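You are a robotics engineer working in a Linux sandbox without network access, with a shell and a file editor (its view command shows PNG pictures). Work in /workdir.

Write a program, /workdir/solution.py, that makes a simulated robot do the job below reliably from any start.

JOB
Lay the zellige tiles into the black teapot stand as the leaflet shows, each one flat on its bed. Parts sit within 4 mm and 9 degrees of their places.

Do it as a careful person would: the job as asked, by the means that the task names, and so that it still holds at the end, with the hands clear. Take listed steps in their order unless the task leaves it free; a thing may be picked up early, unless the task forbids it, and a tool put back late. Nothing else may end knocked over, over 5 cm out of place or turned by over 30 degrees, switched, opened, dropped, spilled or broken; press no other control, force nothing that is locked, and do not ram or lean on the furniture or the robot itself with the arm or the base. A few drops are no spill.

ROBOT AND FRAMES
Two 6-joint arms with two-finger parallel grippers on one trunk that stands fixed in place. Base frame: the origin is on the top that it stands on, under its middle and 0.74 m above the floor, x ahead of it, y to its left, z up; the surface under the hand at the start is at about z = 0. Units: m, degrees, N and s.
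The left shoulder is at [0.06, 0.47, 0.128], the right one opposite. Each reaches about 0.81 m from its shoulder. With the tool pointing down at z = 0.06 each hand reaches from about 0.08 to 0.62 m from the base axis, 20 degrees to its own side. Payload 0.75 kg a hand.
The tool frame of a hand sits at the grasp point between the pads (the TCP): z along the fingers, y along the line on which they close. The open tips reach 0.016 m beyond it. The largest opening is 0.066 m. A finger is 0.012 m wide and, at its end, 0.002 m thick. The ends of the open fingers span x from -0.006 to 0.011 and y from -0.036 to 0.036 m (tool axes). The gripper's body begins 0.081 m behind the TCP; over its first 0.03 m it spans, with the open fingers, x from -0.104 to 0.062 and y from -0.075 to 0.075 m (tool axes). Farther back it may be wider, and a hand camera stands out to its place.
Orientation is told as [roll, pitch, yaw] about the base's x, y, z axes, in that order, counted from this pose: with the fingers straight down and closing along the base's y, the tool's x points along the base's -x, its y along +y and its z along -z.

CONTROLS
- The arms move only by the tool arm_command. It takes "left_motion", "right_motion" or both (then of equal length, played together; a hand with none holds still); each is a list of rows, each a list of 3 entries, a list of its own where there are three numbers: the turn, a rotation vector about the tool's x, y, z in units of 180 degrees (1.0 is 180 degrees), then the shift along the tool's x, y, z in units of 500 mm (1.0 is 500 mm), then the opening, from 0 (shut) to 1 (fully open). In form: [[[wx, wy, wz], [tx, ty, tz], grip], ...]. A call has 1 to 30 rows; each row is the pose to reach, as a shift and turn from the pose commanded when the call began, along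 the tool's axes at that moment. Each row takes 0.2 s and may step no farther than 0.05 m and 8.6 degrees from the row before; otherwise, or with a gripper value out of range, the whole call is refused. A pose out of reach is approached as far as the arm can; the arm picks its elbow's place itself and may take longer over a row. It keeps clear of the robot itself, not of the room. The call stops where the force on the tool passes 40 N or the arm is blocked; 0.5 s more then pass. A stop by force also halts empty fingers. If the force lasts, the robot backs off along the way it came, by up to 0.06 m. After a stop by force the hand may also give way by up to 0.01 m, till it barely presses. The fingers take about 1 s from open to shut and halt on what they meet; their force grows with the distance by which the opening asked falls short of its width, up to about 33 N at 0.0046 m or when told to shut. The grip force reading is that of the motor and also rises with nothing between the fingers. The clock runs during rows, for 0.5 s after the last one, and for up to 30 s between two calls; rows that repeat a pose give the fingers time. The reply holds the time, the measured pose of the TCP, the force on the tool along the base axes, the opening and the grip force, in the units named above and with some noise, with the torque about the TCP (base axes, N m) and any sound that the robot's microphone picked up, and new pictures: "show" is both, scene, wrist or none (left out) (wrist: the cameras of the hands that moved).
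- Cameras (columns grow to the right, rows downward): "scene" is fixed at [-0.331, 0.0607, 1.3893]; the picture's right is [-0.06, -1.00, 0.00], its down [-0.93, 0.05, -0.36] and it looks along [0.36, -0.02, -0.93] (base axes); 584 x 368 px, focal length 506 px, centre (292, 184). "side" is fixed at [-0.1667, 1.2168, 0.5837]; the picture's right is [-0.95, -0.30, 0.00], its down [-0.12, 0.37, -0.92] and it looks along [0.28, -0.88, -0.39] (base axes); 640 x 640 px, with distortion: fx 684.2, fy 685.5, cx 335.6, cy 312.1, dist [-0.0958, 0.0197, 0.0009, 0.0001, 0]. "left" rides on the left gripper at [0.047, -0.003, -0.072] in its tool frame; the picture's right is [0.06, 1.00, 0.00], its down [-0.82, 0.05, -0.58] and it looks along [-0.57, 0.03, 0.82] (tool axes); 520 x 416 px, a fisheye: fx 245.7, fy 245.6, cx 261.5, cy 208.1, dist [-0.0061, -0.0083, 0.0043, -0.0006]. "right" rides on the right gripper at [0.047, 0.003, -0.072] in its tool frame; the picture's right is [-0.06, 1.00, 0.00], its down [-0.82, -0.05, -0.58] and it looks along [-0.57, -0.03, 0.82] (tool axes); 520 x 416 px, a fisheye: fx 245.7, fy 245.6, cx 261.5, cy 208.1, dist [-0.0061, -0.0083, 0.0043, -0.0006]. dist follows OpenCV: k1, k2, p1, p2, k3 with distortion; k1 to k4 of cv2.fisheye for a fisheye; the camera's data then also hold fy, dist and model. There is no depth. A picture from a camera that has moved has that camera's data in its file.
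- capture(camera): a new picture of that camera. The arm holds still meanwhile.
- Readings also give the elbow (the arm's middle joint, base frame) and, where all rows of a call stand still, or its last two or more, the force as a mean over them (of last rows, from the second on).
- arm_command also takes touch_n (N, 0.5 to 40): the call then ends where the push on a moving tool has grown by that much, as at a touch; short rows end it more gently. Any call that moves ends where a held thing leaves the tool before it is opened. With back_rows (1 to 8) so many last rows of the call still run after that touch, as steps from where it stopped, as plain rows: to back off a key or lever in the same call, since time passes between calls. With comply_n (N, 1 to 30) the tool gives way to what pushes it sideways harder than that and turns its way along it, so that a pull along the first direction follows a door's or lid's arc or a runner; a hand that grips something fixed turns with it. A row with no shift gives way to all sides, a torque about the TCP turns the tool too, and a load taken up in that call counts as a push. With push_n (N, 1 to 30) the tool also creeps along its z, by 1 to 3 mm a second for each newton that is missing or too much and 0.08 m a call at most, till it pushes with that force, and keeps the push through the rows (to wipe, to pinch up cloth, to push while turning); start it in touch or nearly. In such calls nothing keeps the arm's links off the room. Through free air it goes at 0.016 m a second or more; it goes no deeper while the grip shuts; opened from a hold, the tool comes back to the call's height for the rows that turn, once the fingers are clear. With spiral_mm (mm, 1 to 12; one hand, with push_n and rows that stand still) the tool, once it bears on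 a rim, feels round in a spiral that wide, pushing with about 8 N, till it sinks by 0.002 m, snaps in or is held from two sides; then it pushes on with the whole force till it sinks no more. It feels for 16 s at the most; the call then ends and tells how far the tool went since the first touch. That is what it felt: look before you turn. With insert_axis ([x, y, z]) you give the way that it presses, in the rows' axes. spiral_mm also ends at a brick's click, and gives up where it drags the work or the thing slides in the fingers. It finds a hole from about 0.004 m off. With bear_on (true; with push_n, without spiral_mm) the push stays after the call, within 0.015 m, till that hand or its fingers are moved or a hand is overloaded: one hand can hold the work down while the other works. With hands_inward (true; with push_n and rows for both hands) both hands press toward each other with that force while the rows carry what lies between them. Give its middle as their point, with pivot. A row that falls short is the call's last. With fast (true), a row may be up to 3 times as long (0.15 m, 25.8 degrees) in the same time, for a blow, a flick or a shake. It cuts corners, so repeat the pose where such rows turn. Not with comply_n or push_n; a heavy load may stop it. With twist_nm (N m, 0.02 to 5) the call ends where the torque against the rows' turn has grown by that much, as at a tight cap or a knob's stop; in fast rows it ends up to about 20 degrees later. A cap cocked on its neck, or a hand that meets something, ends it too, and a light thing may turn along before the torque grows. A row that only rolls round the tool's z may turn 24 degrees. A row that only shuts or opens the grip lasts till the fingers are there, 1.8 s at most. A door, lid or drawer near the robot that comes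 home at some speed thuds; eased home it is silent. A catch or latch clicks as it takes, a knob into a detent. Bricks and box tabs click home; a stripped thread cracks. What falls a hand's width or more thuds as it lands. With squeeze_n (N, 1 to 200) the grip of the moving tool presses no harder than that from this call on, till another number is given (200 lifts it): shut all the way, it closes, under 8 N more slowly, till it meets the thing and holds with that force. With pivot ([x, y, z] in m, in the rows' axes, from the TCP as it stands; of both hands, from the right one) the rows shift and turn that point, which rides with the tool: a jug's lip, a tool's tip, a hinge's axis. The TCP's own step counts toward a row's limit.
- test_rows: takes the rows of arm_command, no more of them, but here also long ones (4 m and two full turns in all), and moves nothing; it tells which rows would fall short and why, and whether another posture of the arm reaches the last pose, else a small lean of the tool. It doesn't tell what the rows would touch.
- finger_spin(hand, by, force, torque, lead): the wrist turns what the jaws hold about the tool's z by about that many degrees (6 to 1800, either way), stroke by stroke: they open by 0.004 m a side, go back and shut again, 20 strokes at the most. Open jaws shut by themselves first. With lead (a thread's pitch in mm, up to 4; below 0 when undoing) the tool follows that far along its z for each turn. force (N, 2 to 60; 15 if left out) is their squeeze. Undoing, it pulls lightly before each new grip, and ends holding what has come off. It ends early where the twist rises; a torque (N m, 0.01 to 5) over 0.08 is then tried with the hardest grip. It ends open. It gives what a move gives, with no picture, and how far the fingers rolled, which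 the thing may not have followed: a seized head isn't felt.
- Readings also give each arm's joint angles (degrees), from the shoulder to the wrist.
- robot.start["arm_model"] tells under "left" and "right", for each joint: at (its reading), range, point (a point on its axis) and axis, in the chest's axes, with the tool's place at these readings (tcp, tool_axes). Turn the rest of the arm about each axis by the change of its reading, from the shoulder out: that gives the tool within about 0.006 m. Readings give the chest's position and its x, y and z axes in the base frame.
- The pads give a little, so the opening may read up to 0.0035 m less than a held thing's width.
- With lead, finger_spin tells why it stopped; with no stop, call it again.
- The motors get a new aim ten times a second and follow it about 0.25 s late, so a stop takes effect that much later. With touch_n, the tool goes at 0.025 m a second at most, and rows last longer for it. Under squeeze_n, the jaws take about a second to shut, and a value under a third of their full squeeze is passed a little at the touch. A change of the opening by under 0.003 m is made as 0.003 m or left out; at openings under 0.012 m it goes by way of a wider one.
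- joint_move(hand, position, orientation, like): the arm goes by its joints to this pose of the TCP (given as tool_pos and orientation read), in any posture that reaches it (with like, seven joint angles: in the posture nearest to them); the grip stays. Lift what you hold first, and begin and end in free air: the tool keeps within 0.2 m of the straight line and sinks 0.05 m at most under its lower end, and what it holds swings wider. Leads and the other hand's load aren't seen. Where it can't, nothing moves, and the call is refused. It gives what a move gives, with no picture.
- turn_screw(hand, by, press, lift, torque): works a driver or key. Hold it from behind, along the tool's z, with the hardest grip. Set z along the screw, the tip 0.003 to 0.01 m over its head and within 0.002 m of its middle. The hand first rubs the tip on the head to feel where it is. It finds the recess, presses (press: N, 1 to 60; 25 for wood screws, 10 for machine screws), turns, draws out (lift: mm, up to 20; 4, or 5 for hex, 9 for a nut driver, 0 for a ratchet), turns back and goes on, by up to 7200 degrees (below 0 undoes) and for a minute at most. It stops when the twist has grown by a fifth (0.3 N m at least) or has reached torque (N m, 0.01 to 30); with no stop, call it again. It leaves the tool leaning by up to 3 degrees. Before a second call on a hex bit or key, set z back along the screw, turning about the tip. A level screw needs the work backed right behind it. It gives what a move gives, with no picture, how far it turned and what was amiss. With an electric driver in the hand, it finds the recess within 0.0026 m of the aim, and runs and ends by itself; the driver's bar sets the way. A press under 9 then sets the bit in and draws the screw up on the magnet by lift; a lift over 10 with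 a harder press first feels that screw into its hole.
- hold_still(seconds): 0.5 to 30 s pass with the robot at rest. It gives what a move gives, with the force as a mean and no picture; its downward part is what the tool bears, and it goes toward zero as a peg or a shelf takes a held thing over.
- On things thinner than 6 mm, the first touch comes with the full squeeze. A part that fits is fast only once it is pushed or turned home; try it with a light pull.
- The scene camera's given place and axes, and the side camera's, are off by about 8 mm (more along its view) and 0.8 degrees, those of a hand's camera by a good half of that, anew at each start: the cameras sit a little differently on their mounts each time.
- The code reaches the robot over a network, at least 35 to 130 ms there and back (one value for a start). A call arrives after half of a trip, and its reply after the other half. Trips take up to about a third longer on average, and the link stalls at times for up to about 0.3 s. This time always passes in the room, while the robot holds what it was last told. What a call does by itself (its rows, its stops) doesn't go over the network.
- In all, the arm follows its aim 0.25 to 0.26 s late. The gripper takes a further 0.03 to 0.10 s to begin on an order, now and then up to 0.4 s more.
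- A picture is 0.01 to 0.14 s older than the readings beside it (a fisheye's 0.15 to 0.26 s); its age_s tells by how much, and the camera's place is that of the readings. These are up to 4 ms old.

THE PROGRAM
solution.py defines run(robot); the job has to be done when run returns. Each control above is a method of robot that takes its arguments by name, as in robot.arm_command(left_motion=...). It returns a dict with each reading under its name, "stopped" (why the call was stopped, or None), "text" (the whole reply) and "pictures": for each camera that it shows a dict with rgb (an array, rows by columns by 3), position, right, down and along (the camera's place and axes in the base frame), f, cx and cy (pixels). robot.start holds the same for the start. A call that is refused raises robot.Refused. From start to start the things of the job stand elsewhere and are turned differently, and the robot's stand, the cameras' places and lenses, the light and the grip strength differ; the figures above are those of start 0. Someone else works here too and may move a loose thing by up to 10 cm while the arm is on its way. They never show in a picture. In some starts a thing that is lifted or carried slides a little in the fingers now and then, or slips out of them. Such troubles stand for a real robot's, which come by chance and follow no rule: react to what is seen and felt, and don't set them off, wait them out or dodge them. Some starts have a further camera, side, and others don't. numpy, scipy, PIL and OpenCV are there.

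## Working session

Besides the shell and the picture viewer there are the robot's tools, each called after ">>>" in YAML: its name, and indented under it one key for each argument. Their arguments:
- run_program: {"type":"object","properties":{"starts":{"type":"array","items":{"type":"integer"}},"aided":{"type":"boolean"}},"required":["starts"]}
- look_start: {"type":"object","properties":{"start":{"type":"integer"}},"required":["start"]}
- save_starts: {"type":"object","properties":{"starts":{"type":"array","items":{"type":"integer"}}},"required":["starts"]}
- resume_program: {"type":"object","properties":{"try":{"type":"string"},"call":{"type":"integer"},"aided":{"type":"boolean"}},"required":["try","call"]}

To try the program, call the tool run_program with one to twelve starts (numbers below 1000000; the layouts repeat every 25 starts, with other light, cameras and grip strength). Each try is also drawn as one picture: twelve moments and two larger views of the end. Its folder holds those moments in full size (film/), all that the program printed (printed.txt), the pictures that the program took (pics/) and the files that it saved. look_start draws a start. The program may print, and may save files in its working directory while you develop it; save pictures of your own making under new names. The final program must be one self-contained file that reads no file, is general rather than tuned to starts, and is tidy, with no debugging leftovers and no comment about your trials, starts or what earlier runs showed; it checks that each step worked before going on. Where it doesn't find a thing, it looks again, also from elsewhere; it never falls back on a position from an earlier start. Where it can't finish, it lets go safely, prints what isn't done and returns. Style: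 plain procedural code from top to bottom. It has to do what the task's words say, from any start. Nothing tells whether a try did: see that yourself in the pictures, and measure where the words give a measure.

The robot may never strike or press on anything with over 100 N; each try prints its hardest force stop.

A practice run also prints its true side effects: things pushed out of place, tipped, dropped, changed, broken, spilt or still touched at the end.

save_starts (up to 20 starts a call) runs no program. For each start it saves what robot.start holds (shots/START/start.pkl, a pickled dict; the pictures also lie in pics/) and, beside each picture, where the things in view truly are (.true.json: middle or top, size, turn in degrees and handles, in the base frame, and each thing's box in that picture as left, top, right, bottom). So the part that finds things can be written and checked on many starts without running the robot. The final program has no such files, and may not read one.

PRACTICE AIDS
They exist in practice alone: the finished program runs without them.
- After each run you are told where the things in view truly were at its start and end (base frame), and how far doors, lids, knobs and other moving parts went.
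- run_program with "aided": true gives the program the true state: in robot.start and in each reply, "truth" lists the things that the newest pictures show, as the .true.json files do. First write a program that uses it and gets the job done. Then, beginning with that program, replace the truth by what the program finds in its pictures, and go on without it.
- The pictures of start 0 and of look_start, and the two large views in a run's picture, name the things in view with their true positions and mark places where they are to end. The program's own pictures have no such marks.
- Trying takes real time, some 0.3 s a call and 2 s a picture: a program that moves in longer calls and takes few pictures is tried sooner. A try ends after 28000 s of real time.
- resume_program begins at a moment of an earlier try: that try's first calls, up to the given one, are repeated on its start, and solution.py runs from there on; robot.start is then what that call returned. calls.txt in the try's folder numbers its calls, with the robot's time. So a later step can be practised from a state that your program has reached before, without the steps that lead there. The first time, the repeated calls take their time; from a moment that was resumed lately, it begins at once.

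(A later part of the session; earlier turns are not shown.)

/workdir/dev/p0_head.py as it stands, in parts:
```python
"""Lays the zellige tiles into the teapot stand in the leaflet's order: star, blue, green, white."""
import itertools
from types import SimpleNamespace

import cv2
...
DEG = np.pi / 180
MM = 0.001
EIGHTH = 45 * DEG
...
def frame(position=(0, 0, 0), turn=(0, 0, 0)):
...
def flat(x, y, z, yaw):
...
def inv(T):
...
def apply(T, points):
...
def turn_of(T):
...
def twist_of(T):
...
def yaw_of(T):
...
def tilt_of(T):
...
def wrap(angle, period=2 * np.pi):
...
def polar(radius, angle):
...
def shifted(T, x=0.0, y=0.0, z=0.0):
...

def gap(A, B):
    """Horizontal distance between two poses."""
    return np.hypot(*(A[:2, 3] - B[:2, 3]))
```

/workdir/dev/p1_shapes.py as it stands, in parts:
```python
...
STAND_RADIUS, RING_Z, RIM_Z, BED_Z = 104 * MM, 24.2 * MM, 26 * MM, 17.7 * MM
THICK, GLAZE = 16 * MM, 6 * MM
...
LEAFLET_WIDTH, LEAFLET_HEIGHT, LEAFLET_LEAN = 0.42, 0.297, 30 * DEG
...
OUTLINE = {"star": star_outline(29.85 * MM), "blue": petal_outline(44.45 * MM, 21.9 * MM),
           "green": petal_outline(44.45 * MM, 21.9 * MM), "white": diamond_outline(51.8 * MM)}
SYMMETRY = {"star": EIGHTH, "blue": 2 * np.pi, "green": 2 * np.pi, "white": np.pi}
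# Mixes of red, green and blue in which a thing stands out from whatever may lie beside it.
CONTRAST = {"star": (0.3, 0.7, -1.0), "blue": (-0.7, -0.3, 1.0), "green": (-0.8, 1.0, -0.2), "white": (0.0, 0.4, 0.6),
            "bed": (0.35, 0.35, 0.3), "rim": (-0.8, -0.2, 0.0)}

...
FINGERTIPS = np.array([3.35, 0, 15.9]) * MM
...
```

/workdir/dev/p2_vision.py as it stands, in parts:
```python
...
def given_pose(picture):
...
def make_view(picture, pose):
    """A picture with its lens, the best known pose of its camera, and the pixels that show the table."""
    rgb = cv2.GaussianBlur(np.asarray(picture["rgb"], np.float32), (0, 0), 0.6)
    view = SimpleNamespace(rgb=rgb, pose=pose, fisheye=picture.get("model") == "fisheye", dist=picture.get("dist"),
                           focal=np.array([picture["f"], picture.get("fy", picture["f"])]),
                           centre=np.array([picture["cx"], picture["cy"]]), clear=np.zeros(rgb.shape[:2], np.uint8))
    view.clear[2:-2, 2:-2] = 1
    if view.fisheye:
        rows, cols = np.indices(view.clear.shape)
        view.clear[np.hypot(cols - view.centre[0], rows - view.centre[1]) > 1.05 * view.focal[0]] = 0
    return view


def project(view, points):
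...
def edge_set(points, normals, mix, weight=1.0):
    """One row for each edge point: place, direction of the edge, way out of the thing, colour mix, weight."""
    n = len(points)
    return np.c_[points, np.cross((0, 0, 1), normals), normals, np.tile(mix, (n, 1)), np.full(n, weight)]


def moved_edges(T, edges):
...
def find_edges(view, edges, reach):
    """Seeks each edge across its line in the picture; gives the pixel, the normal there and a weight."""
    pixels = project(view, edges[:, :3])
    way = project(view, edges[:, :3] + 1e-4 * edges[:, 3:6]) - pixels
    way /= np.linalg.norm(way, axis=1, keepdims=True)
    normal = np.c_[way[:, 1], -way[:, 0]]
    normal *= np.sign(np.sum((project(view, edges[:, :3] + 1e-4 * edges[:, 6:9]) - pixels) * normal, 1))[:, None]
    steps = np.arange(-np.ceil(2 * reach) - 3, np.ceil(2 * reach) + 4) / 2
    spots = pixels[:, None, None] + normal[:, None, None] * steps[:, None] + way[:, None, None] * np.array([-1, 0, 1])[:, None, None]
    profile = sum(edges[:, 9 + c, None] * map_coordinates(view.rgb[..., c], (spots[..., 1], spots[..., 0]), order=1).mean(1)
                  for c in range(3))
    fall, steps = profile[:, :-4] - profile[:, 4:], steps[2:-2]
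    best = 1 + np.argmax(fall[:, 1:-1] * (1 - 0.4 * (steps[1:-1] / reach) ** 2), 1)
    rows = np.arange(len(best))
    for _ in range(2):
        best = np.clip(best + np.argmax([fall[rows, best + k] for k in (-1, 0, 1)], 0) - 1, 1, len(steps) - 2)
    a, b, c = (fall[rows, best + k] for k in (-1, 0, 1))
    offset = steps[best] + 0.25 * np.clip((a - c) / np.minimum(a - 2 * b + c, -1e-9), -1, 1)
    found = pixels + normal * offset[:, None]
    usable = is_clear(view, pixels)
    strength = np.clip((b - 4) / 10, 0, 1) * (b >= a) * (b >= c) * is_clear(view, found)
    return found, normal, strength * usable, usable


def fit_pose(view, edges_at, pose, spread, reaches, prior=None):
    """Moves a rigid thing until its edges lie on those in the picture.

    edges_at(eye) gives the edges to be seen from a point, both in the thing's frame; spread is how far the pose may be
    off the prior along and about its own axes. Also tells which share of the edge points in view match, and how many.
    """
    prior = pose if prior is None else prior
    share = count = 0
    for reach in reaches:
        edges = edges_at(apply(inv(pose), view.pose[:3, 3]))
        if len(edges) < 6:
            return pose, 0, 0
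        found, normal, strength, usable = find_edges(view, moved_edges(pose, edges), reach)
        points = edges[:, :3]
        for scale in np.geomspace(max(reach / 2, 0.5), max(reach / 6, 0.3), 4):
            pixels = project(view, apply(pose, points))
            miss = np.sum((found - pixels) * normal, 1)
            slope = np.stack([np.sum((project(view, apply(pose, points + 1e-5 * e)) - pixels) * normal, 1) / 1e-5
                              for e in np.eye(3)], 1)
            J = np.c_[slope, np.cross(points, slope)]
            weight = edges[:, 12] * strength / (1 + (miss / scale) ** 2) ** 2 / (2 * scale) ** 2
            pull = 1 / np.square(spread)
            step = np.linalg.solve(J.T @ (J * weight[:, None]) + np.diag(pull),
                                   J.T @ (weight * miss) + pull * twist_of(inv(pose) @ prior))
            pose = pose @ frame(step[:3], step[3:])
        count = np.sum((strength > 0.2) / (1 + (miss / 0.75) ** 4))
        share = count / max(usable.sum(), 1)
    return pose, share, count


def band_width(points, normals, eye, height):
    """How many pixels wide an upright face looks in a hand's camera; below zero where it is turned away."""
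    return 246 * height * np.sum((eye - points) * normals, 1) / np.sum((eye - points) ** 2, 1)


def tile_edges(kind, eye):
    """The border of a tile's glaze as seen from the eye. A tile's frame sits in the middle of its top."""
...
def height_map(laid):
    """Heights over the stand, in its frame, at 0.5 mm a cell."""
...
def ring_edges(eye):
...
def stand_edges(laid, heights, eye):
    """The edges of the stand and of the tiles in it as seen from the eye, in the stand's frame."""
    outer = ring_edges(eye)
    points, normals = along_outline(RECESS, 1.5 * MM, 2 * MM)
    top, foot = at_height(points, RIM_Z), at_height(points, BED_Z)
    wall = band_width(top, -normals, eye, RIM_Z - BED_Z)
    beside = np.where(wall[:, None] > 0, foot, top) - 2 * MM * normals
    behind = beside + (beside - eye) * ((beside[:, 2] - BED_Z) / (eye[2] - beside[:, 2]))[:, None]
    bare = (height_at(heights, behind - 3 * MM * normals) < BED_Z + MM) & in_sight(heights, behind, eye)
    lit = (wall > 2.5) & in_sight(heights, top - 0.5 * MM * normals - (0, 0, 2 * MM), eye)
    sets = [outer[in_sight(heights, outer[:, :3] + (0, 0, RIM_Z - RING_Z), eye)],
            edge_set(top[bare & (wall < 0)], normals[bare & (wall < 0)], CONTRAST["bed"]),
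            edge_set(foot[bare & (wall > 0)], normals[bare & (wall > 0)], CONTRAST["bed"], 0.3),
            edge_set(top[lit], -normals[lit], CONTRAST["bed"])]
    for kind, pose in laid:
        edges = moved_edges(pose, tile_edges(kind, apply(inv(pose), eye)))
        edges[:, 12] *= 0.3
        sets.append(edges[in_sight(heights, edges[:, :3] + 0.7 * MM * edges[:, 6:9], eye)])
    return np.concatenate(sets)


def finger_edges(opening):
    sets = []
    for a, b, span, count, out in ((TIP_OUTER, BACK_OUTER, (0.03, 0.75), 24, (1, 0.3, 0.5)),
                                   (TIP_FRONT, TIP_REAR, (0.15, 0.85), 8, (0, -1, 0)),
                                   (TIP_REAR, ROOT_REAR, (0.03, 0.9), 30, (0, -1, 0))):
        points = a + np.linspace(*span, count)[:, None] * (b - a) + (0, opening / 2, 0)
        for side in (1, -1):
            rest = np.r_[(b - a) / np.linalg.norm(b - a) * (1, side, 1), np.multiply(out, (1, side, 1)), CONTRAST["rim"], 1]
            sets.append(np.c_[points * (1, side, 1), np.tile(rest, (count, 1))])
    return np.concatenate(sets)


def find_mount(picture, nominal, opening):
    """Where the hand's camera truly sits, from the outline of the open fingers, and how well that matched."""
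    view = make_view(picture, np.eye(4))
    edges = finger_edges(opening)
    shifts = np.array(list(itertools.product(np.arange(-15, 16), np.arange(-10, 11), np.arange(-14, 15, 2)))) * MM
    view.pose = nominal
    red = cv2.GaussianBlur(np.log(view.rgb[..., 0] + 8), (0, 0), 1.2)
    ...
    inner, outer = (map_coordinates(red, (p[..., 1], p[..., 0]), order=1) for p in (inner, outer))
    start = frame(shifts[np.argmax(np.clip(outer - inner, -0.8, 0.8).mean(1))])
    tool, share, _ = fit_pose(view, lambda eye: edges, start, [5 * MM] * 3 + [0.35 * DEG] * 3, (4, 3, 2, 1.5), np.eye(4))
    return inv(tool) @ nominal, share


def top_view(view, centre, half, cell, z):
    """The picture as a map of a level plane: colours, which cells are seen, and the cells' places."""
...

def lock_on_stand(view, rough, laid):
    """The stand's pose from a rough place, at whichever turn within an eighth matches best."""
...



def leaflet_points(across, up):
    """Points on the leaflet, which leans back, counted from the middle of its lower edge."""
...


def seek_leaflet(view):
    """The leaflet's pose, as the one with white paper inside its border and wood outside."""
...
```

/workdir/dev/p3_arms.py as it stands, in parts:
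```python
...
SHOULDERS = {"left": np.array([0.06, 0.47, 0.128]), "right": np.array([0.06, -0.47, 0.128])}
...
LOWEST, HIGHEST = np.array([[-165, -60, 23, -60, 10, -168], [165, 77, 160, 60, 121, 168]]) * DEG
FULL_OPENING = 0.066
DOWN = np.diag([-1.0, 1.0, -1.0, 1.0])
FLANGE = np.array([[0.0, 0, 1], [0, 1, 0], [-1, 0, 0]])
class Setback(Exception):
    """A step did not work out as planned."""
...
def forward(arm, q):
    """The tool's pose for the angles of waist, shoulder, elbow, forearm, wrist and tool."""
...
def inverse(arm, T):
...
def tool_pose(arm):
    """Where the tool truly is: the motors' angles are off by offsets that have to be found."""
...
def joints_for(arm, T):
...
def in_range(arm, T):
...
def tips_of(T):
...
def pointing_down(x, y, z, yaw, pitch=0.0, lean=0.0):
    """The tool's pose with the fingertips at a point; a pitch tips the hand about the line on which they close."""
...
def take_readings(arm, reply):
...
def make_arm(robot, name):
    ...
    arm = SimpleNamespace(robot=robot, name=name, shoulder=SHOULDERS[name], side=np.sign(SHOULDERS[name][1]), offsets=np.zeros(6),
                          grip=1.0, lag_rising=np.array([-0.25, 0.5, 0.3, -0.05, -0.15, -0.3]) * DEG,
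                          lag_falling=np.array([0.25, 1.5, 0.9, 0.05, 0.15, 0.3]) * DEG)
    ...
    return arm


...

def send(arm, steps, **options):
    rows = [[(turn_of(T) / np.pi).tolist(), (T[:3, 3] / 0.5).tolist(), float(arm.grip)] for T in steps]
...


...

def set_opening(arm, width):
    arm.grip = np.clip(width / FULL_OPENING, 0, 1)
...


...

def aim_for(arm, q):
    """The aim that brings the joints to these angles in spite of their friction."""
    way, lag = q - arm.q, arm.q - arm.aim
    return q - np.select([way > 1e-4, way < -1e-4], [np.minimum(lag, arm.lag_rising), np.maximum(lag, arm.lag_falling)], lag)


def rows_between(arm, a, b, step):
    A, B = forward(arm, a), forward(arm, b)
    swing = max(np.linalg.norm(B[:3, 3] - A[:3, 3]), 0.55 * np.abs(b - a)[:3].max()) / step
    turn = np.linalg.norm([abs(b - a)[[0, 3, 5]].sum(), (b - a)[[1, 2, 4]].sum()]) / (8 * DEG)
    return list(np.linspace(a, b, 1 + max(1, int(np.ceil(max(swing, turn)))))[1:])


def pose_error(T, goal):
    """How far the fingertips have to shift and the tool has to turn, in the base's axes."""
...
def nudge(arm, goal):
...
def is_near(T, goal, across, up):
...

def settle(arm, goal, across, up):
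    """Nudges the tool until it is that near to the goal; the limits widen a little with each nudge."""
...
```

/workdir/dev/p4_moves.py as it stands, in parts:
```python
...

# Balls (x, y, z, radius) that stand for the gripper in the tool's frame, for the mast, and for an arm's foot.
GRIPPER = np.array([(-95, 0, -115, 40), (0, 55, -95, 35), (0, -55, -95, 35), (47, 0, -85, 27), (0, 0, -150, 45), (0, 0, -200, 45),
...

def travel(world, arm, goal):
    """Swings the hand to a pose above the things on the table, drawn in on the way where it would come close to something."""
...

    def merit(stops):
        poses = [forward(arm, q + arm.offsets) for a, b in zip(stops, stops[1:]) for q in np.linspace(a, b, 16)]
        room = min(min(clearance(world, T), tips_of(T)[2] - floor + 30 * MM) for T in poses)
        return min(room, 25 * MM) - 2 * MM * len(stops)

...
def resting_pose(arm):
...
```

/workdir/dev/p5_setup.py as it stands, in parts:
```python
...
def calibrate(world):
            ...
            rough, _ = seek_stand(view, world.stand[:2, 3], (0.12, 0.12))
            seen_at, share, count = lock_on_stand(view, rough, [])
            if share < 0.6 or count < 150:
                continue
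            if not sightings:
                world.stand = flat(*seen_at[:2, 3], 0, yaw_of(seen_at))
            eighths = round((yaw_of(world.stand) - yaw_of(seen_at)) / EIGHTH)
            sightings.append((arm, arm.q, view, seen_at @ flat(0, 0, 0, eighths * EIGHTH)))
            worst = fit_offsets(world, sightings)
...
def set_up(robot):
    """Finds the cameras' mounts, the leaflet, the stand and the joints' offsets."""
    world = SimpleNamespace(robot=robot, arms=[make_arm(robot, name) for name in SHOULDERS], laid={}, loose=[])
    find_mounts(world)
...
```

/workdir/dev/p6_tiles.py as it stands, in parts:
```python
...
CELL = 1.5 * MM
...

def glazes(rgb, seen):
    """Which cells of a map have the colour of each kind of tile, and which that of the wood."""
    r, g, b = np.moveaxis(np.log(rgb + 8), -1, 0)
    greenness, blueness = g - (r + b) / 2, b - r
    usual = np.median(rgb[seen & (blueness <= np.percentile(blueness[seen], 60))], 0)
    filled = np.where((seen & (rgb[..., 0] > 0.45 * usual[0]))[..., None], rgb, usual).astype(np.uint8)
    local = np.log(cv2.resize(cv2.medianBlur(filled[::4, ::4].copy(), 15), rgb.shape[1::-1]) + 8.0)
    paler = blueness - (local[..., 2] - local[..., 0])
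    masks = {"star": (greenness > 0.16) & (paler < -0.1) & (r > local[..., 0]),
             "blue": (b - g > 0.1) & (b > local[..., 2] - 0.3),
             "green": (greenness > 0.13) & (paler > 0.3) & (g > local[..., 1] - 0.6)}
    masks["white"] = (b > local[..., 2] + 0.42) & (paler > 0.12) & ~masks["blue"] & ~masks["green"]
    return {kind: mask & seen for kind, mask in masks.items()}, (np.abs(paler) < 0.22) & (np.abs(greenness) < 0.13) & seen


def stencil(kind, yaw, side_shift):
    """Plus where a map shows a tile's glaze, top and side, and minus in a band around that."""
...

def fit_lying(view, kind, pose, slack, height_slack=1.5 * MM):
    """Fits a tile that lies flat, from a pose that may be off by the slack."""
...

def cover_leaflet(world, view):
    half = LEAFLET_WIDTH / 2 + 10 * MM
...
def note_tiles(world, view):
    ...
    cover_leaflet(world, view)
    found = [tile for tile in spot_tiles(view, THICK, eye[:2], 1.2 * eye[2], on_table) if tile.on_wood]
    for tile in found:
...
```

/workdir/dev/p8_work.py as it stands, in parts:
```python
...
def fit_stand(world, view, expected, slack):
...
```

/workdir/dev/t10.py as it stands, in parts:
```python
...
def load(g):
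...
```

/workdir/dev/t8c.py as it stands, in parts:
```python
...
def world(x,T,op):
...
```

View /workdir/dev/v.png

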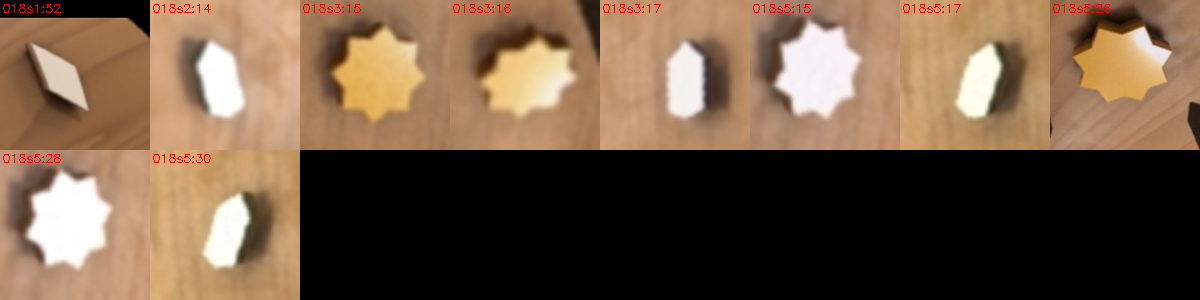

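```bash
cd /workdir/dev; cp -r /workdir/dev /tmp/dev_bak1 2>/dev/null; python3 - <<'E'
import re
def sub(f,a,b,n=1):
    s=open(f).read(); assert s.count(a)>=1,(f,a); open(f,'w').write(s.replace(a,b) if n==0 else s.replace(a,b,n))
sub('p1_shapes.py','''# Mixes of red, green and blue in which a thing stands out from whatever may lie beside it.
CONTRAST = {"star": (0.3, 0.7, -1.0), "blue": (-0.7, -0.3, 1.0), "green": (-0.8, 1.0, -0.2), "white": (0.0, 0.4, 0.6),
            "bed": (0.35, 0.35, 0.3), "rim": (-0.8, -0.2, 0.0)}''','''# Mixes of red, green, blue and glare in which a thing stands out from whatever may lie beside it.
CONTRAST = {"star": (0.3, 0.7, -1.0, 1.5), "blue": (-0.7, -0.3, 1.0, 0.8), "green": (-0.8, 1.0, -0.2, 0.8),
            "white": (0.0, 0.4, 0.6, 0.0), "bed": (0.35, 0.35, 0.3, 0.0), "rim": (-0.8, -0.2, 0.0, 0.0)}''')
f='p2_vision.py'
sub(f,'''    view.clear[2:-2, 2:-2] = 1
''','''    view.channels = [*np.moveaxis(rgb, -1, 0), np.maximum(rgb.min(-1) - 175, 0)]
    view.clear[2:-2, 2:-2] = 1
''')
sub(f,'''way out of the thing, colour mix, weight."""
    n = len(points)
    return np.c_[points, np.cross((0, 0, 1), normals), normals, np.tile(mix, (n, 1)), np.full(n, weight)]''','''way out of the thing, weight, colour mix."""
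    return np.c_[points, np.cross((0, 0, 1), normals), normals, np.tile([weight, *mix], (len(points), 1))]''')
sub(f,'''    profile = sum(edges[:, 9 + c, None] * map_coordinates(view.rgb[..., c], (spots[..., 1], spots[..., 0]), order=1).mean(1)
                  for c in range(3))''','''    profile = sum(share[:, None] * map_coordinates(channel, (spots[..., 1], spots[..., 0]), order=1).mean(1)
                  for share, channel in zip(edges[:, 10:].T, view.channels))''')
s=open(f).read(); a=s.index('def fit_pose('); b=s.index('def band_width(')
s=s[:a]+'''def edge_misses(view, pose, points, found, normal):
    """By how many pixels the points miss their edges, and how that changes with the pose."""
    pixels = project(view, apply(pose, points))
    slope = np.stack([np.sum((project(view, apply(pose, points + 1e-5 * e)) - pixels) * normal, 1) / 1e-5 for e in np.eye(3)], 1)
    return np.c_[np.sum((found - pixels) * normal, 1), slope, np.cross(points, slope)]


def fit_pose(views, edges_at, pose, spread, reaches, prior=None):
    """Moves a rigid thing until its edges lie on those in the pictures.

    edges_at(pose, eye) gives the edges to be seen from a point, both in the thing's frame; spread is how far the pose may
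    be off the prior along and about its own axes. Also tells which share of the edge points in view match, and how many.
    """
    prior, pull = pose if prior is None else prior, 1 / np.square(spread)
    for reach in reaches:
        matches, weights, strengths, in_view = [], [], [], 0
        for view in views:
            edges = edges_at(pose, apply(inv(pose), view.pose[:3, 3]))
            if len(edges) >= 6:
                found, normal, strength, usable = find_edges(view, moved_edges(pose, edges), reach)
                matches.append((view, edges[:, :3], found, normal))
                weights, strengths, in_view = np.r_[weights, edges[:, 9] * strength], np.r_[strengths, strength], in_view + usable.sum()
        if not in_view:
            return SimpleNamespace(pose=pose, share=0, count=0)
        for scale in np.geomspace(max(reach / 2, 0.5), max(reach / 6, 0.3), 4):
            table = np.concatenate([edge_misses(view, pose, *match) for view, *match in matches])
            miss, J = table[:, 0], table[:, 1:]
            weight = weights / (1 + (miss / scale) ** 2) ** 2 / (2 * scale) ** 2
            step = np.linalg.solve(J.T @ (J * weight[:, None]) + np.diag(pull), J.T @ (weight * miss) + pull * twist_of(inv(pose) @ prior))
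            pose = pose @ frame(step[:3], step[3:])
    count = np.sum((strengths > 0.2) / (1 + (miss / 0.75) ** 4))
    return SimpleNamespace(pose=pose, share=count / in_view, count=count)


def best_fit(fits):
    return max(fits, key=lambda fit: fit.count)


'''+s[b:]
open(f,'w').write(s)
sub(f,'edges[:, 12] *= 0.3','edges[:, 9] *= 0.3')
sub(f,'np.multiply(out, (1, side, 1)), CONTRAST["rim"], 1]','np.multiply(out, (1, side, 1)), 1, CONTRAST["rim"]]')
sub(f,'''    tool, share, _ = fit_pose(view, lambda eye: edges, start, [5 * MM] * 3 + [0.35 * DEG] * 3, (4, 3, 2, 1.5), np.eye(4))
    return inv(tool) @ nominal, share''','''    tool = fit_pose([view], lambda *_: edges, start, [5 * MM] * 3 + [0.35 * DEG] * 3, (4, 3, 2, 1.5), np.eye(4))
    return inv(tool.pose) @ nominal, tool.share''')
s=open(f).read(); a=s.index('def lock_on_stand('); b=s.index('def leaflet_points(')
s=s[:a]+'''def fit_stand(view, laid, pose, spread, reaches):
    heights = height_map(laid)
    return fit_pose([view], lambda _, eye: stand_edges(laid, heights, eye), pose, spread, reaches)


def lock_on_stand(view, rough, laid):
    """The stand's pose from a rough place, at whichever turn matches best."""
    spread = [15 * MM] * 3 + [4 * DEG] * 3
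    ring = fit_pose([view], lambda _, eye: ring_edges(eye), rough, spread, (20, 14, 9, 6)).pose
    fit = best_fit(fit_stand(view, laid, ring @ flat(0, 0, 0, yaw), spread, (9, 6, 4, 2.5, 1.5)) for yaw in np.arange(-4, 5) * 5 * DEG)
    if len(laid) < 2:
        return fit
    return best_fit(fit_stand(view, laid, fit.pose @ flat(0, 0, 0, k * EIGHTH), spread, (6, 4, 2.5, 1.5)) for k in range(8))


'''+s[b:]
open(f,'w').write(s)
f='p5_setup.py'
sub(f,'''            seen_at, share, count = lock_on_stand(view, rough, [])
            if share < 0.6 or count < 150:
                continue
            if not sightings:
                world.stand = flat(*seen_at[:2, 3], 0, yaw_of(seen_at))
            eighths = round((yaw_of(world.stand) - yaw_of(seen_at)) / EIGHTH)
            sightings.append((arm, arm.q, view, seen_at @ flat(0, 0, 0, eighths * EIGHTH)))''','''            fit = lock_on_stand(view, rough, [])
            if fit.share < 0.6 or fit.count < 150:
                continue
            if not sightings:
                world.stand = level(fit.pose, 0)
            eighths = round((yaw_of(world.stand) - yaw_of(fit.pose)) / EIGHTH)
            sightings.append((arm, arm.q, view, fit.pose @ flat(0, 0, 0, eighths * EIGHTH)))''')
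sub('p0_head.py','''def gap(A, B):''','''def level(T, z):
    return flat(*T[:2, 3], z, yaw_of(T))


def gap(A, B):''')
f='p6_tiles.py'
s=open(f).read(); a=s.index('def glazes('); b=s.index('def stencil(')
s=s[:a]+'''def glazes(rgb, seen):
    """Which cells of a map have the colour of each kind of tile, which are bright as with glare, and which show wood."""
    r, g, b = np.moveaxis(np.log(rgb + 8), -1, 0)
    usual = np.median(rgb[seen & (b - r <= np.percentile((b - r)[seen], 60))], 0)
    filled = np.where((seen & (rgb[..., 0] > 0.45 * usual[0]))[..., None], rgb, usual).astype(np.uint8)
    wood = np.log(cv2.resize(cv2.medianBlur(filled[::4, ::4].copy(), 15), rgb.shape[1::-1]) + 8.0)
    more_r, more_g, more_b = np.moveaxis(np.log(rgb + 8) - wood, -1, 0)
    greener, paler = more_g - (more_r + more_b) / 2, more_b - more_r
    masks = {"star": (greener > 0.11) & (paler < -0.1) & (more_r > 0),
             "blue": (b - g > 0.1) & (more_b > -0.3),
             "green": (greener > 0.11) & (paler > 0.3) & (more_g > -0.6)}
    masks["white"] = (more_b > 0.42) & (paler > 0.12) & ~masks["blue"] & ~masks["green"]
    return {kind: mask & seen for kind, mask in masks.items()}, (more_g > 0.27) & seen, (np.abs(paler) < 0.22) & (np.abs(greener) < 0.12) & seen


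'''+s[b:]
a=s.index('def fit_lying('); b=s.index('def cover_leaflet(')
s=s[:a]+'''def fit_tile(view, kind, pose, spread, reaches):
    return fit_pose([view], lambda _, eye: tile_edges(kind, eye), pose, spread, reaches)


def fit_lying(view, kind, pose, slack, height_slack=1.5 * MM):
    """Fits a tile that lies flat, from a pose that may be off by the slack."""
    reach = max(slack * view.focal[0] / np.linalg.norm(pose[:3, 3] - view.pose[:3, 3]), 2.5)
    return fit_tile(view, kind, pose, [2 * slack, 2 * slack, height_slack, 0.5 * DEG, 0.5 * DEG, 10 * DEG], np.geomspace(reach, 1.5, 4))


def spot_tiles(view, z, centre, half, allowed):
    """The tiles that lie with their tops at a height, in a window and there only where allowed(places) says so."""
    rgb, seen, places = top_view(view, centre, (half, half), CELL, z)
    masks, bright, wood = glazes(rgb, seen)
    eye, tiles, open_ground = view.pose[:3, 3], [], allowed(places)
    for kind, coloured in masks.items():
        area = cv2.contourArea((OUTLINE[kind] / CELL).astype(np.float32))
        mask = coloured if kind == "white" else coloured | bright & (cv2.dilate(np.uint8(coloured), np.ones((25, 25))) > 0)
        votes = np.pad(np.float32(2.0 * mask - seen), 60)
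        _, labels, boxes, middles = cv2.connectedComponentsWithStats(np.uint8(mask & open_ground))
        for (left, top, width, height, size), middle, colour in zip(boxes, middles, np.bincount(labels[coloured & open_ground])):
            if colour < 0.2 * area or not 0.5 * area < size < 4 * area:
                continue
            side_shift = (eye[:2] - places[int(middle[1]), int(middle[0])]) * GLAZE / (eye[2] - z)
            window = votes[top + 32:top + height + 88, left + 32:left + width + 88].copy()
            yaws = np.arange(0, SYMMETRY[kind], 7.5 * DEG)
            stencils = [stencil(kind, yaw, side_shift) for yaw in yaws]
            for _ in range(int(size / area / 1.8) + 1):
                scores = np.array([cv2.matchTemplate(window, s, cv2.TM_CCORR) for s in stencils])
                turn, row, col = np.unravel_index(np.argmax(scores), scores.shape)
                window[row:row + 57, col:col + 57][stencils[turn] > 0] = -1
                if scores.max() < 0.7:
                    break
                place = places[top + row, left + col] - side_shift / 2
                flips = (0, np.pi) if SYMMETRY[kind] > np.pi else (0,)
                fit = best_fit(fit_lying(view, kind, flat(*place, z, yaws[turn] + flip), 3 * MM) for flip in flips)
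                around = np.abs(np.linalg.norm(places[::3, ::3] - place, axis=-1) - 40 * MM) < 5 * MM
                if fit.share > 0.55 and fit.count > 30 and wood[::3, ::3][around].sum() > 0.3 * seen[::3, ::3][around].sum():
                    tiles.append(SimpleNamespace(kind=kind, pose=fit.pose, seen_from=np.linalg.norm(fit.pose[:3, 3] - eye)))
    return tiles


'''+s[b:]
s=s.replace("found = [tile for tile in spot_tiles(view, THICK, eye[:2], 1.2 * eye[2], on_table) if tile.on_wood]","found = spot_tiles(view, THICK, eye[:2], 1.2 * eye[2], on_table)")
open(f,'w').write(s)
E
python3 t10.py '014*' '018*'
```

```text
286 missed 9 fp 0 [] 21
```

View /workdir/dev/v.png

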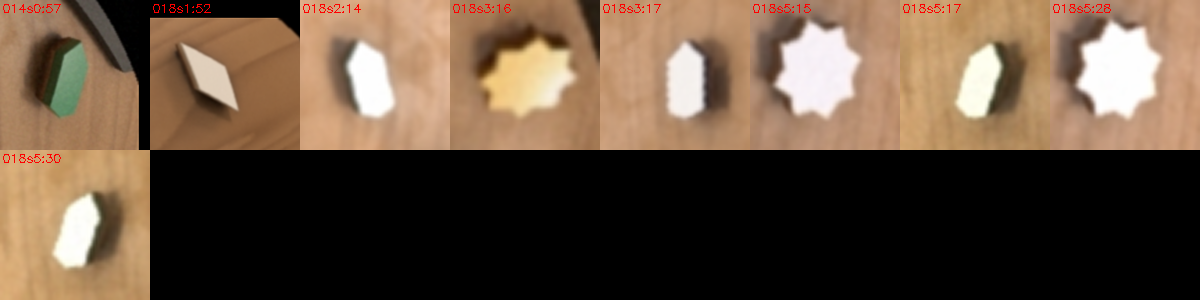

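```bash
cd /workdir/dev; python3 - <<'E'
def sub(f,a,b,n=1):
    s=open(f).read(); assert s.count(a)>=1,(f,a); open(f,'w').write(s.replace(a,b) if n==0 else s.replace(a,b,n))
def between(f,a,b,new):
    s=open(f).read(); i=s.index(a); j=s.index(b,i) if b else len(s); open(f,'w').write(s[:i]+new+s[j:])
f='p3_arms.py'
sub(f,'FULL_OPENING = 0.066\n','LEAST_LAG, MOST_LAG = np.array([[-0.4, -0.1, -0.1, -0.1, -0.25, -0.5], [0.4, 2.4, 1.5, 0.1, 0.25, 0.5]]) * DEG\nFULL_OPENING = 0.066\n')
sub(f,'grip=1.0, lag_rising','grip=1.0, load=None, lag_rising')
between(f,'def send(','def set_opening(','''def as_rows(arm, aims):
    steps = [inv(forward(arm, arm.aim)) @ forward(arm, q) for q in aims]
    return {arm.name + "_motion": [[(turn_of(T) / np.pi).tolist(), (T[:3, 3] / 0.5).tolist(), float(arm.grip)] for T in steps]}


def short_rows(reply):
    """The numbers of the rows that the arm did not, or would not, reach."""
    texts = [str(text) for key, text in reply.items() if "fall short" in key or "out of reach" in key]
    return [int(number) for text in texts for number in re.findall(r"\\d+", text.split("(")[0])]


def play(arm, aims, **options):
    """Plays joint aims as rows, and learns the lags from where the joints come to rest."""
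    before = arm.q
    for first in range(0, len(aims), 30):
        part = aims[first:first + 30]
        take_readings(arm, arm.robot.arm_command(**as_rows(arm, part), **options))
        arm.aim = part[-1]
        if arm.reply["stopped"] or len(part) in short_rows(arm.reply):
            arm.aim = arm.q - (arm.lag_rising + arm.lag_falling) / 2
            raise Setback(f"the {arm.name} arm was stopped: {arm.reply['stopped'] or 'out of reach'}")
    lag = np.clip(arm.q - arm.aim, LEAST_LAG, MOST_LAG)
    arm.lag_rising += 0.25 * (arm.q - before > 0.15 * DEG) * (lag - arm.lag_rising)
    arm.lag_falling += 0.25 * (before - arm.q > 0.15 * DEG) * (lag - arm.lag_falling)


''')
between(f,'def aim_for(','def rows_between(','''def aim_for(arm, q):
    """The aim that brings the joints to these angles in spite of their friction, but never pushes hard."""
    allowance = np.array([0.4, 0.2, 0.3, 0.8, 0.8, 1.2]) * DEG
    way, lag = q - arm.q, np.clip(arm.q - arm.aim, LEAST_LAG - allowance, MOST_LAG + allowance)
    return q - np.select([way > 1e-4, way < -1e-4], [np.minimum(lag, arm.lag_rising), np.maximum(lag, arm.lag_falling)], lag)


def can_reach(arm, poses):
    """Asks the robot whether it would let the tool pass through these poses."""
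    aims = [aim_for(arm, joints_for(arm, T)) for T in poses]
    return not short_rows(arm.robot.test_rows(**as_rows(arm, aims)))


''')
between(f,'def settle(',None,'''def settle(arm, goal, across, up, nudges=12):
    """Nudges the tool until it is that near to the goal, with limits that widen a little each time; gives the error left."""
    for slack in 1 + 0.06 * np.arange(nudges):
        if is_near(tool_pose(arm), goal, slack * across, slack * up):
            break
        nudge(arm, goal)
    return pose_error(tool_pose(arm), goal)

''')
sub('p0_head.py','import itertools\n','import itertools\nimport re\n')
f='p4_moves.py'
between(f,'# Balls (x, y, z','def travel(','''# Balls (x, y, z, radius) in the tool's frame: generous ones round the gripper, and those that the robot keeps off its own body.
GRIPPER = np.array([(-95, 0, -115, 40), (0, 55, -95, 35), (0, -55, -95, 35), (47, 0, -85, 27), (0, 0, -150, 45), (0, 0, -200, 45),
                    (0, 30, -50, 28), (0, -30, -50, 28), (0, 0, -10, 28)]) * MM
FINGER_BALLS = np.array([(-4, -1, -5, 11), (10, 11, -15, 6), (-19, 20, -46, 6)]) * MM
BODY_BALLS = np.array([(16, 65, -99, 14), (54, 0, -103, 19), (-82, 13, -92, 6), (0, 0, -200, 45)]) * MM
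# Rounded blocks (x, y, front, half width, top, corner radius, lean to the rear): the arms' feet and columns, the mast's foot and pole.
FIXTURES = np.array([(60, y, *block) for y in (470, -470) for block in ((110, 104, 106, 90, 0), (50, 50, 170, 40, 0))]
                    + [(0, 0, 52, 48, 63, 43, 0), (0, 0, 46, 12, 900, 12, 330)]) * MM
CRUISE_Z = 58 * MM


def room_from_robot(T, opening):
    balls = np.concatenate([FINGER_BALLS + (0, opening / 2, 0, 0), BODY_BALLS])
    balls = np.concatenate([balls, balls * (1, -1, 1, 1)])
    x, y, z = apply(T, balls[:, :3]).T[..., None]
    middle_x, middle_y, front, half, top, corner, lean = FIXTURES.T
    beside = np.hypot(np.maximum(x + lean * z - middle_x - front + corner, 0), np.maximum(np.abs(y - middle_y) - half + corner, 0)) - corner
    distance = np.hypot(np.maximum(beside, 0), np.maximum(z - top, 0)) + np.minimum(np.maximum(beside, z - top), 0)
    return np.min(distance.min(1) - balls[:, 3])


def room_from_things(world, T):
    """The gripper's room from the leaflet, and its body's from what lies on the table."""
    centres, radii = apply(T, GRIPPER[:, :3]), GRIPPER[:, 3]
    x, y, z = apply(inv(world.leaflet), centres).T
    beyond = np.c_[z * np.sin(LEAFLET_LEAN) - x * np.cos(LEAFLET_LEAN), np.abs(y) - LEAFLET_WIDTH / 2, z - LEAFLET_HEIGHT * np.cos(LEAFLET_LEAN)]
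    return min(np.min(np.linalg.norm(np.maximum(beyond, 0), axis=1) - radii), 2 * np.min(centres[:4, 2] - radii[:4] - 20 * MM))


def clearance(world, T, opening=FULL_OPENING):
    """The room that the gripper has; below zero it is too near to something."""
    return min(room_from_things(world, T), room_from_robot(T, opening) + 6 * MM)


''')
sub(f,'min(min(clearance(world, T), tips_of','min(min(clearance(world, T, arm.grip * FULL_OPENING), tips_of')
sub('p5_setup.py','laid={}, loose=[])','laid={}, loose=[], failed=[])')
E
cat > p7_plan.py <<'E'

# ---------------------------------------------------------------- choosing tile, arm, grip and slot

# Slots by kind, in the stand's frame: distance from the middle and direction.
SLOTS = {"star": [(0.0, 0.0)],
         "blue": [(47.3 * MM, (0.5 + k) * EIGHTH) for k in (0, 2, 4, 6)],
         "green": [(47.3 * MM, (0.5 + k) * EIGHTH) for k in (1, 3, 5, 7)],
         "white": [(58.5 * MM, k * EIGHTH) for k in range(8)]}
# Grips as (turn of the hand, width, place along the tile, depth below its top). The fingers take the star by two notches and
# the others by two parallel sides; a diamond high up, because its neighbours leave no room for a finger.
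PETAL_GRIPS = [(yaw, 21.9 * MM, -2 * MM, 9 * MM) for yaw in (0, np.pi)]
GRIPS = {"star": [((k + 0.5) * EIGHTH, 49.7 * MM, 0, 10 * MM) for k in range(8)], "blue": PETAL_GRIPS, "green": PETAL_GRIPS,
         "white": [(k * EIGHTH / 2, 19.8 * MM, 0, 6 * MM) for k in (1, -1, 7, -7)]}
# Grips by the two ends, which only serve to fetch a tile out of a tight spot.
END_GRIPS = {kind: [(yaw, np.ptp(outline[:, 0]), 0, 9 * MM) for yaw in (np.pi / 2, -np.pi / 2) if kind != "star"] for kind, outline in OUTLINE.items()}
TILTS = sorted(itertools.product(np.array([0, -10, 10, -22, 22, -32, 32]) * DEG, np.array([0, -10, 10, -20, 20]) * DEG), key=np.linalg.norm)
HOVER, FINGER_ROOM, DETOUR = 42 * MM, 7.5 * MM, 7


def slot_pose(slot, outward=0.0, bottom=BED_Z):
    return flat(*polar(slot[0] + outward, slot[1]), bottom + THICK, slot[1])


def grip_pose(grip, pitch=0.0, lean=0.0):
    """The tool's pose in the frame of the tile that it takes."""
    yaw, _, along, depth = grip
    x, y = polar(-depth / 2 * np.tan(pitch), yaw)
    return pointing_down(along + x, y, 3 * MM * abs(np.sin(pitch)) - depth, yaw, pitch, lean)


def strain(world, arm, T, width):
    """How awkward it is for the arm to work at a pose and just above it; infinite where it cannot."""
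    above = shifted(T, z=HOVER if tips_of(T)[2] < THICK else 30 * MM)
    if not (in_range(arm, above) and in_range(arm, T)):
        return np.inf
    opening, q = min(width + 2 * FINGER_ROOM, FULL_OPENING), joints_for(arm, above)
    room = min(clearance(world, T, opening), clearance(world, above, opening))
    if room < 0:
        return np.inf
    failures = sum(6 * np.exp(-np.sum(turn_of(inv(T) @ old) ** 2) / (15 * DEG) ** 2)
                   for other, old in world.failed if other is arm and np.linalg.norm(tips_of(old) - tips_of(T)) < 15 * MM)
    return failures + 12 * max(0, 1 - room / (24 * MM)) ** 2 + max(0, 1.5 - q[2] / (25 * DEG)) + 0.4 * (q[5] / np.pi) ** 2


def crowding(world, tile, T, width):
    """How much the stand and the other tiles are in the way of the open fingers."""
    reach = width / 2 + FINGER_ROOM + 3.5 * MM
    fingers = apply(T, [FINGERTIPS + (x, y, 0) for x in (-5 * MM, 5 * MM) for y in (-reach, reach)])
    rooms = [-cv2.pointPolygonTest(np.float32(OUTLINE[other.kind]), tuple(point[:2]), True)
             for other in world.loose if other is not tile and gap(other.pose, T) < 0.1 for point in apply(inv(other.pose), fingers)]
    rooms += list(np.linalg.norm(fingers[:, :2] - world.stand[:2, 3], axis=1) - STAND_RADIUS - 5 * MM)
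    return 8 * np.clip(1 - min(rooms) / (6 * MM), 0, 3)


def best_slot(world, arm, kind, in_tile, width):
    """The free slot that the arm serves best with the tool at this pose in the tile's frame: strain, slot, and the tile's turn in it."""
    return min((strain(world, arm, world.stand @ slot_pose(slot) @ flat(0, 0, 0, turn) @ in_tile, width), slot, turn)
               for slot in SLOTS[kind] if slot not in world.laid for turn in np.arange(0, 2 * np.pi - 0.01, SYMMETRY[kind]))


def best_stopover(world, arm):
    """A free place on the table from which one of the arms can take the held tile on to a slot."""
    kind, in_tile = arm.load.kind, inv(arm.load.pose)
    onward = [(other, grip, min(best_slot(world, other, kind, grip_pose(grip), grip[1])[0], 20)) for other in world.arms for grip in GRIPS[kind][:4]]
    best = (np.inf, None)
    for x, y in itertools.product(np.arange(0.08, 0.52, 0.03), np.arange(-0.54, 0.55, 0.03)):
        place = flat(x, y, THICK, 0)
        room = min([gap(place, world.stand) - 0.085] + [gap(place, tile.pose) for tile in world.loose])
        for pose in (flat(x, y, THICK, yaw) for yaw in np.arange(8) * EIGHTH):
            cost = 40 * max(0, 0.085 - room) + gap(place, tool_pose(arm)) + gap(place, world.stand)
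            if room > 62 * MM and cost < best[0]:
                cost += strain(world, arm, pose @ in_tile, arm.load.width)
                if cost < best[0]:
                    cost += min(last + min(strain(world, other, pose @ grip_pose(grip), grip[1]), 20) for other, grip, last in onward)
                    best = min(best, (cost, pose), key=lambda option: option[0])
    return best[1]


def plan(world, kind):
    """The easiest next tile of a kind, with the arm and the grip to take it by, and whether it can go straight to a slot."""
    best = None
    for (pitch, lean), arm, grip in itertools.product(TILTS, world.arms, GRIPS[kind] + END_GRIPS[kind]):
        by_ends, in_tile, onward = grip not in GRIPS[kind], grip_pose(grip, pitch, lean), None
        for tile in (tile for tile in world.loose if tile.kind == kind and not (by_ends and lean)):
            cost = 8 * abs(pitch) + 25 * abs(lean) + 3 * by_ends + gap(tool_pose(arm), tile.pose)
            if best is None or cost < best.cost:
                cost += strain(world, arm, tile.pose @ in_tile, grip[1])
            if cost < (best.cost if best else np.inf):
                if onward is None and (by_ends or lean or abs(pitch) > 12 * DEG):
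                    onward = DETOUR
                elif onward is None:
                    onward = min(best_slot(world, arm, kind, in_tile, grip[1])[0] + 6 * abs(pitch), DETOUR)
                cost += onward + crowding(world, tile, tile.pose @ in_tile, grip[1])
                if best is None or cost < best.cost:
                    best = SimpleNamespace(cost=cost, arm=arm, tile=tile, width=grip[1], in_tile=in_tile, upright=grip_pose(grip, pitch),
                                           direct=onward < DETOUR)
    return best
E
cat > t11.py <<'E'
from dl import *
def mkarm(n):
    a=SimpleNamespace(name=n,shoulder=SHOULDERS[n],side=np.sign(SHOULDERS[n][1]),offsets=np.zeros(6),load=None); a.q=inverse(a,resting_pose(a)); return a
arms=[mkarm(n) for n in SHOULDERS]
def show(j,w):
    if j is None: return None
    T=j.tile.pose@j.in_tile; u=j.upright
    return f"{j.arm.name[0]} cost {j.cost:.1f} w{j.width*1000:.0f} pitch {180-tilt_of(u)/DEG:.0f} lean {np.linalg.norm(turn_of(inv(u)@j.in_tile))/DEG:.0f} dir {int(j.direct)} room {room_from_robot(T,min(j.width+.015,.066))*1000:.0f}/{room_from_things(w,T)*1000:.0f}"
if sys.argv[1]=='real':
  for s in range(20):
    tr=json.load(open(f'../shots/{s}/pics/000_scene.true.json'))['things']; st=[t for t in tr if 'stand' in t['name']][0]
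    p=pickle.load(open(f'../shots/{s}/start.pkl','rb'))['pictures']['scene']
    w=SimpleNamespace(arms=arms,stand=flat(*st['centre'][:2],0,wrap(st['yaw']*DEG,EIGHTH)),leaflet=seek_leaflet(make_view(p,given_pose(p))),laid={},failed=[])
    for t in tr:
        if 'tile' not in t['name']: continue
        k={'star':'star','peta':'blue','diam':'white'}[t['name'][:4]]; w.loose=[SimpleNamespace(kind=k,pose=flat(*t['centre'][:2],THICK,t['yaw']*DEG))]
        j=plan(w,k)
        if j is None or j.cost>8.5 or j.cost>3 and j.direct: print(s,k,t['centre'][:2],t['yaw'],show(j,w))
else:
  w=SimpleNamespace(arms=arms,stand=flat(.285,0,0,0),leaflet=flat(.52,0,0,0),laid={},failed=[])
  for k in ('star','blue','white'):
    for r in (.12,.13,.14,.155):
      for az in (0,45,90):
        o=[]
        for rel in range(0,91,15) if k!='star' else (0,22):
            w.loose=[SimpleNamespace(kind=k,pose=flat(*(arms[1].shoulder[:2]+polar(r,az*DEG)),THICK,(az+rel)*DEG))]
            j=plan(w,k); o.append('   -   ' if j is None else '%s%3.0f/%-3.0f'%('E' if j.width>.04 and k!='star' else ' ',j.cost,1000*room_from_robot(j.tile.pose@j.in_tile,min(j.width+.015,.066))))
        print(k,r,az,*o)
E
time python3 t11.py real; time python3 t11.py mc
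```

```text
0 blue [0.162, -0.373] -113.0 r cost 4.5 w22 pitch 10 lean 0 dir 1 room 8/119
0 blue [0.152, -0.313] -15.0 r cost 3.6 w22 pitch 0 lean 0 dir 1 room 6/122
2 white [0.432, -0.007] -132.0 r cost 3.0 w20 pitch 10 lean 0 dir 1 room 300/35
3 blue [0.52, -0.206] 40.0 r cost 10.4 w22 pitch 22 lean 0 dir 0 room 307/24
4 white [0.168, 0.378] -169.0 l cost 4.3 w20 pitch 0 lean 0 dir 1 room 4/128
5 blue [0.176, -0.304] 150.0 r cost 3.6 w22 pitch 10 lean 0 dir 1 room 16/119
5 blue [0.287, -0.082] -85.0 l cost 3.1 w22 pitch 10 lean 0 dir 1 room 168/105
6 blue [0.104, 0.327] 108.0 l cost 6.9 w22 pitch 0 lean 0 dir 1 room 1/122
7 blue [0.189, 0.413] 57.0 l cost 13.2 w44 pitch 22 lean 0 dir 0 room 20/65
7 blue [0.147, -0.326] 173.0 r cost 4.1 w22 pitch 10 lean 0 dir 1 room 10/105
8 blue [0.191, -0.565] -114.0 r cost 5.6 w22 pitch 0 lean 0 dir 1 room 2/122
10 white [0.169, 0.557] -177.0 l cost 3.5 w20 pitch 10 lean 0 dir 1 room 11/125
10 white [0.091, 0.334] -175.0 l cost 8.8 w20 pitch 0 lean 0 dir 1 room -2/128
10 white [0.191, 0.419] -175.0 l cost 3.5 w20 pitch 10 lean 0 dir 1 room 11/125
12 star [0.156, -0.103] 27.0 l cost 3.0 w50 pitch 10 lean 0 dir 1 room 70/103
12 white [0.181, 0.446] -49.0 l cost 11.4 w20 pitch 10 lean 0 dir 1 room -3/125
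12 white [0.517, -0.2] -155.0 r cost 3.0 w20 pitch 0 lean 0 dir 1 room 325/13
13 white [0.078, -0.345] 152.0 r cost 13.2 w20 pitch 10 lean 0 dir 1 room -4/125
14 star [0.033, -0.322] -24.0 r cost 3.8 w50 pitch 10 lean 0 dir 1 room 11/117
15 blue [0.515, -0.171] 93.0 r cost 3.2 w22 pitch 10 lean 0 dir 1 room 379/105
16 blue [0.145, 0.35] 0.0 l cost 12.9 w44 pitch 10 lean 0 dir 0 room 10/119
16 white [0.468, 0.005] 158.0 l cost 10.6 w20 pitch 22 lean 0 dir 0 room 322/47
18 blue [0.117, 0.348] 144.0 l cost 6.6 w22 pitch 10 lean 0 dir 1 room 4/119
18 white [0.432, 0.022] -151.0 l cost 3.1 w20 pitch 10 lean 0 dir 1 room 297/54
star 0.12 0   19/-1     6/6  
star 0.12 45   17/2      6/5  
star 0.12 90   16/3      5/7  
star 0.13 0   10/-1     5/7  
star 0.13 45    8/2      5/7  
star 0.13 90    7/3      5/7  
star 0.14 0    5/7      5/7  
star 0.14 45    5/7      5/7  
star 0.14 90    5/9      5/8  
star 0.155 0    3/13     3/11 
star 0.155 45    3/15     4/10 
star 0.155 90    3/16     3/15 
blue 0.12 0    9/1     16/3     22/-4    31/-4  E 26/-6  E 18/5   E 14/11 
blue 0.12 45   10/-1    15/-6    21/-4    32/-6     -    E 19/4   E 15/10 
blue 0.12 90    6/6     11/-1    18/0     25/-3  E 23/-2  E 16/9   E 14/8  
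blue 0.13 0    5/8      7/3     13/-4    20/-2  E 19/4   E 14/10  E 13/16 
blue 0.13 45    5/8      7/4     13/-4    20/-2  E 19/3   E 15/9   E 13/8  
blue 0.13 90    5/8      5/8      8/2     13/-4  E 17/8   E 14/15  E 13/19 
blue 0.14 0    5/8      5/8      6/6      9/0     12/-6  E 13/20  E 13/22 
blue 0.14 45    5/8      5/8      6/6     10/-1  E 15/8   E 13/19  E 13/19 
blue 0.14 90    5/9      5/9      6/1      6/1      7/0      9/-2  E 13/9  
blue 0.155 0    4/11     4/12     3/13     6/2      6/2      6/2      6/1  
blue 0.155 45    4/10     4/10     4/12     5/7      6/2      6/2      7/-0 
blue 0.155 90    3/14     3/15     3/14     5/8      6/2      6/2      6/2  
white 0.12 0   17/3     10/-0    10/-0    17/3     23/-5  E 18/5   E 14/12 
white 0.12 45   16/3     11/-2     9/0     16/3     22/-4  E 18/5   E 14/11 
white 0.12 90   11/-2     6/5      6/5     11/-2    19/-0  E 16/9   E 14/8  
white 0.13 0    8/2      4/10     4/10     8/2     13/-4  E 14/10  E 13/16 
white 0.13 45    8/2      5/7      4/10     8/2     14/-5  E 15/10  E 13/8  
white 0.13 90    5/8      4/11     4/11     5/3      8/1     12/-4  E 13/19 
white 0.14 0    3/12     3/11     3/11     3/12     6/6      9/-3    11/-5 
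white 0.14 45    4/11     4/11     4/11     4/11     6/5     11/-1  E 13/19 
white 0.14 90    3/13     3/12     3/12     3/13     4/4      5/3      6/1  
white 0.155 0    3/16     3/15     3/15     3/16     3/14     4/5      4/5  
white 0.155 45    3/15     3/16     3/13     3/14     3/16     4/5      4/5  
white 0.155 90    3/19     3/18     3/18     3/19     3/12     4/5      4/5  
real	0m36.748s
user	0m33.810s
sys	0m2.892s

real	0m9.645s
user	0m9.799s
sys	0m0.044s
```

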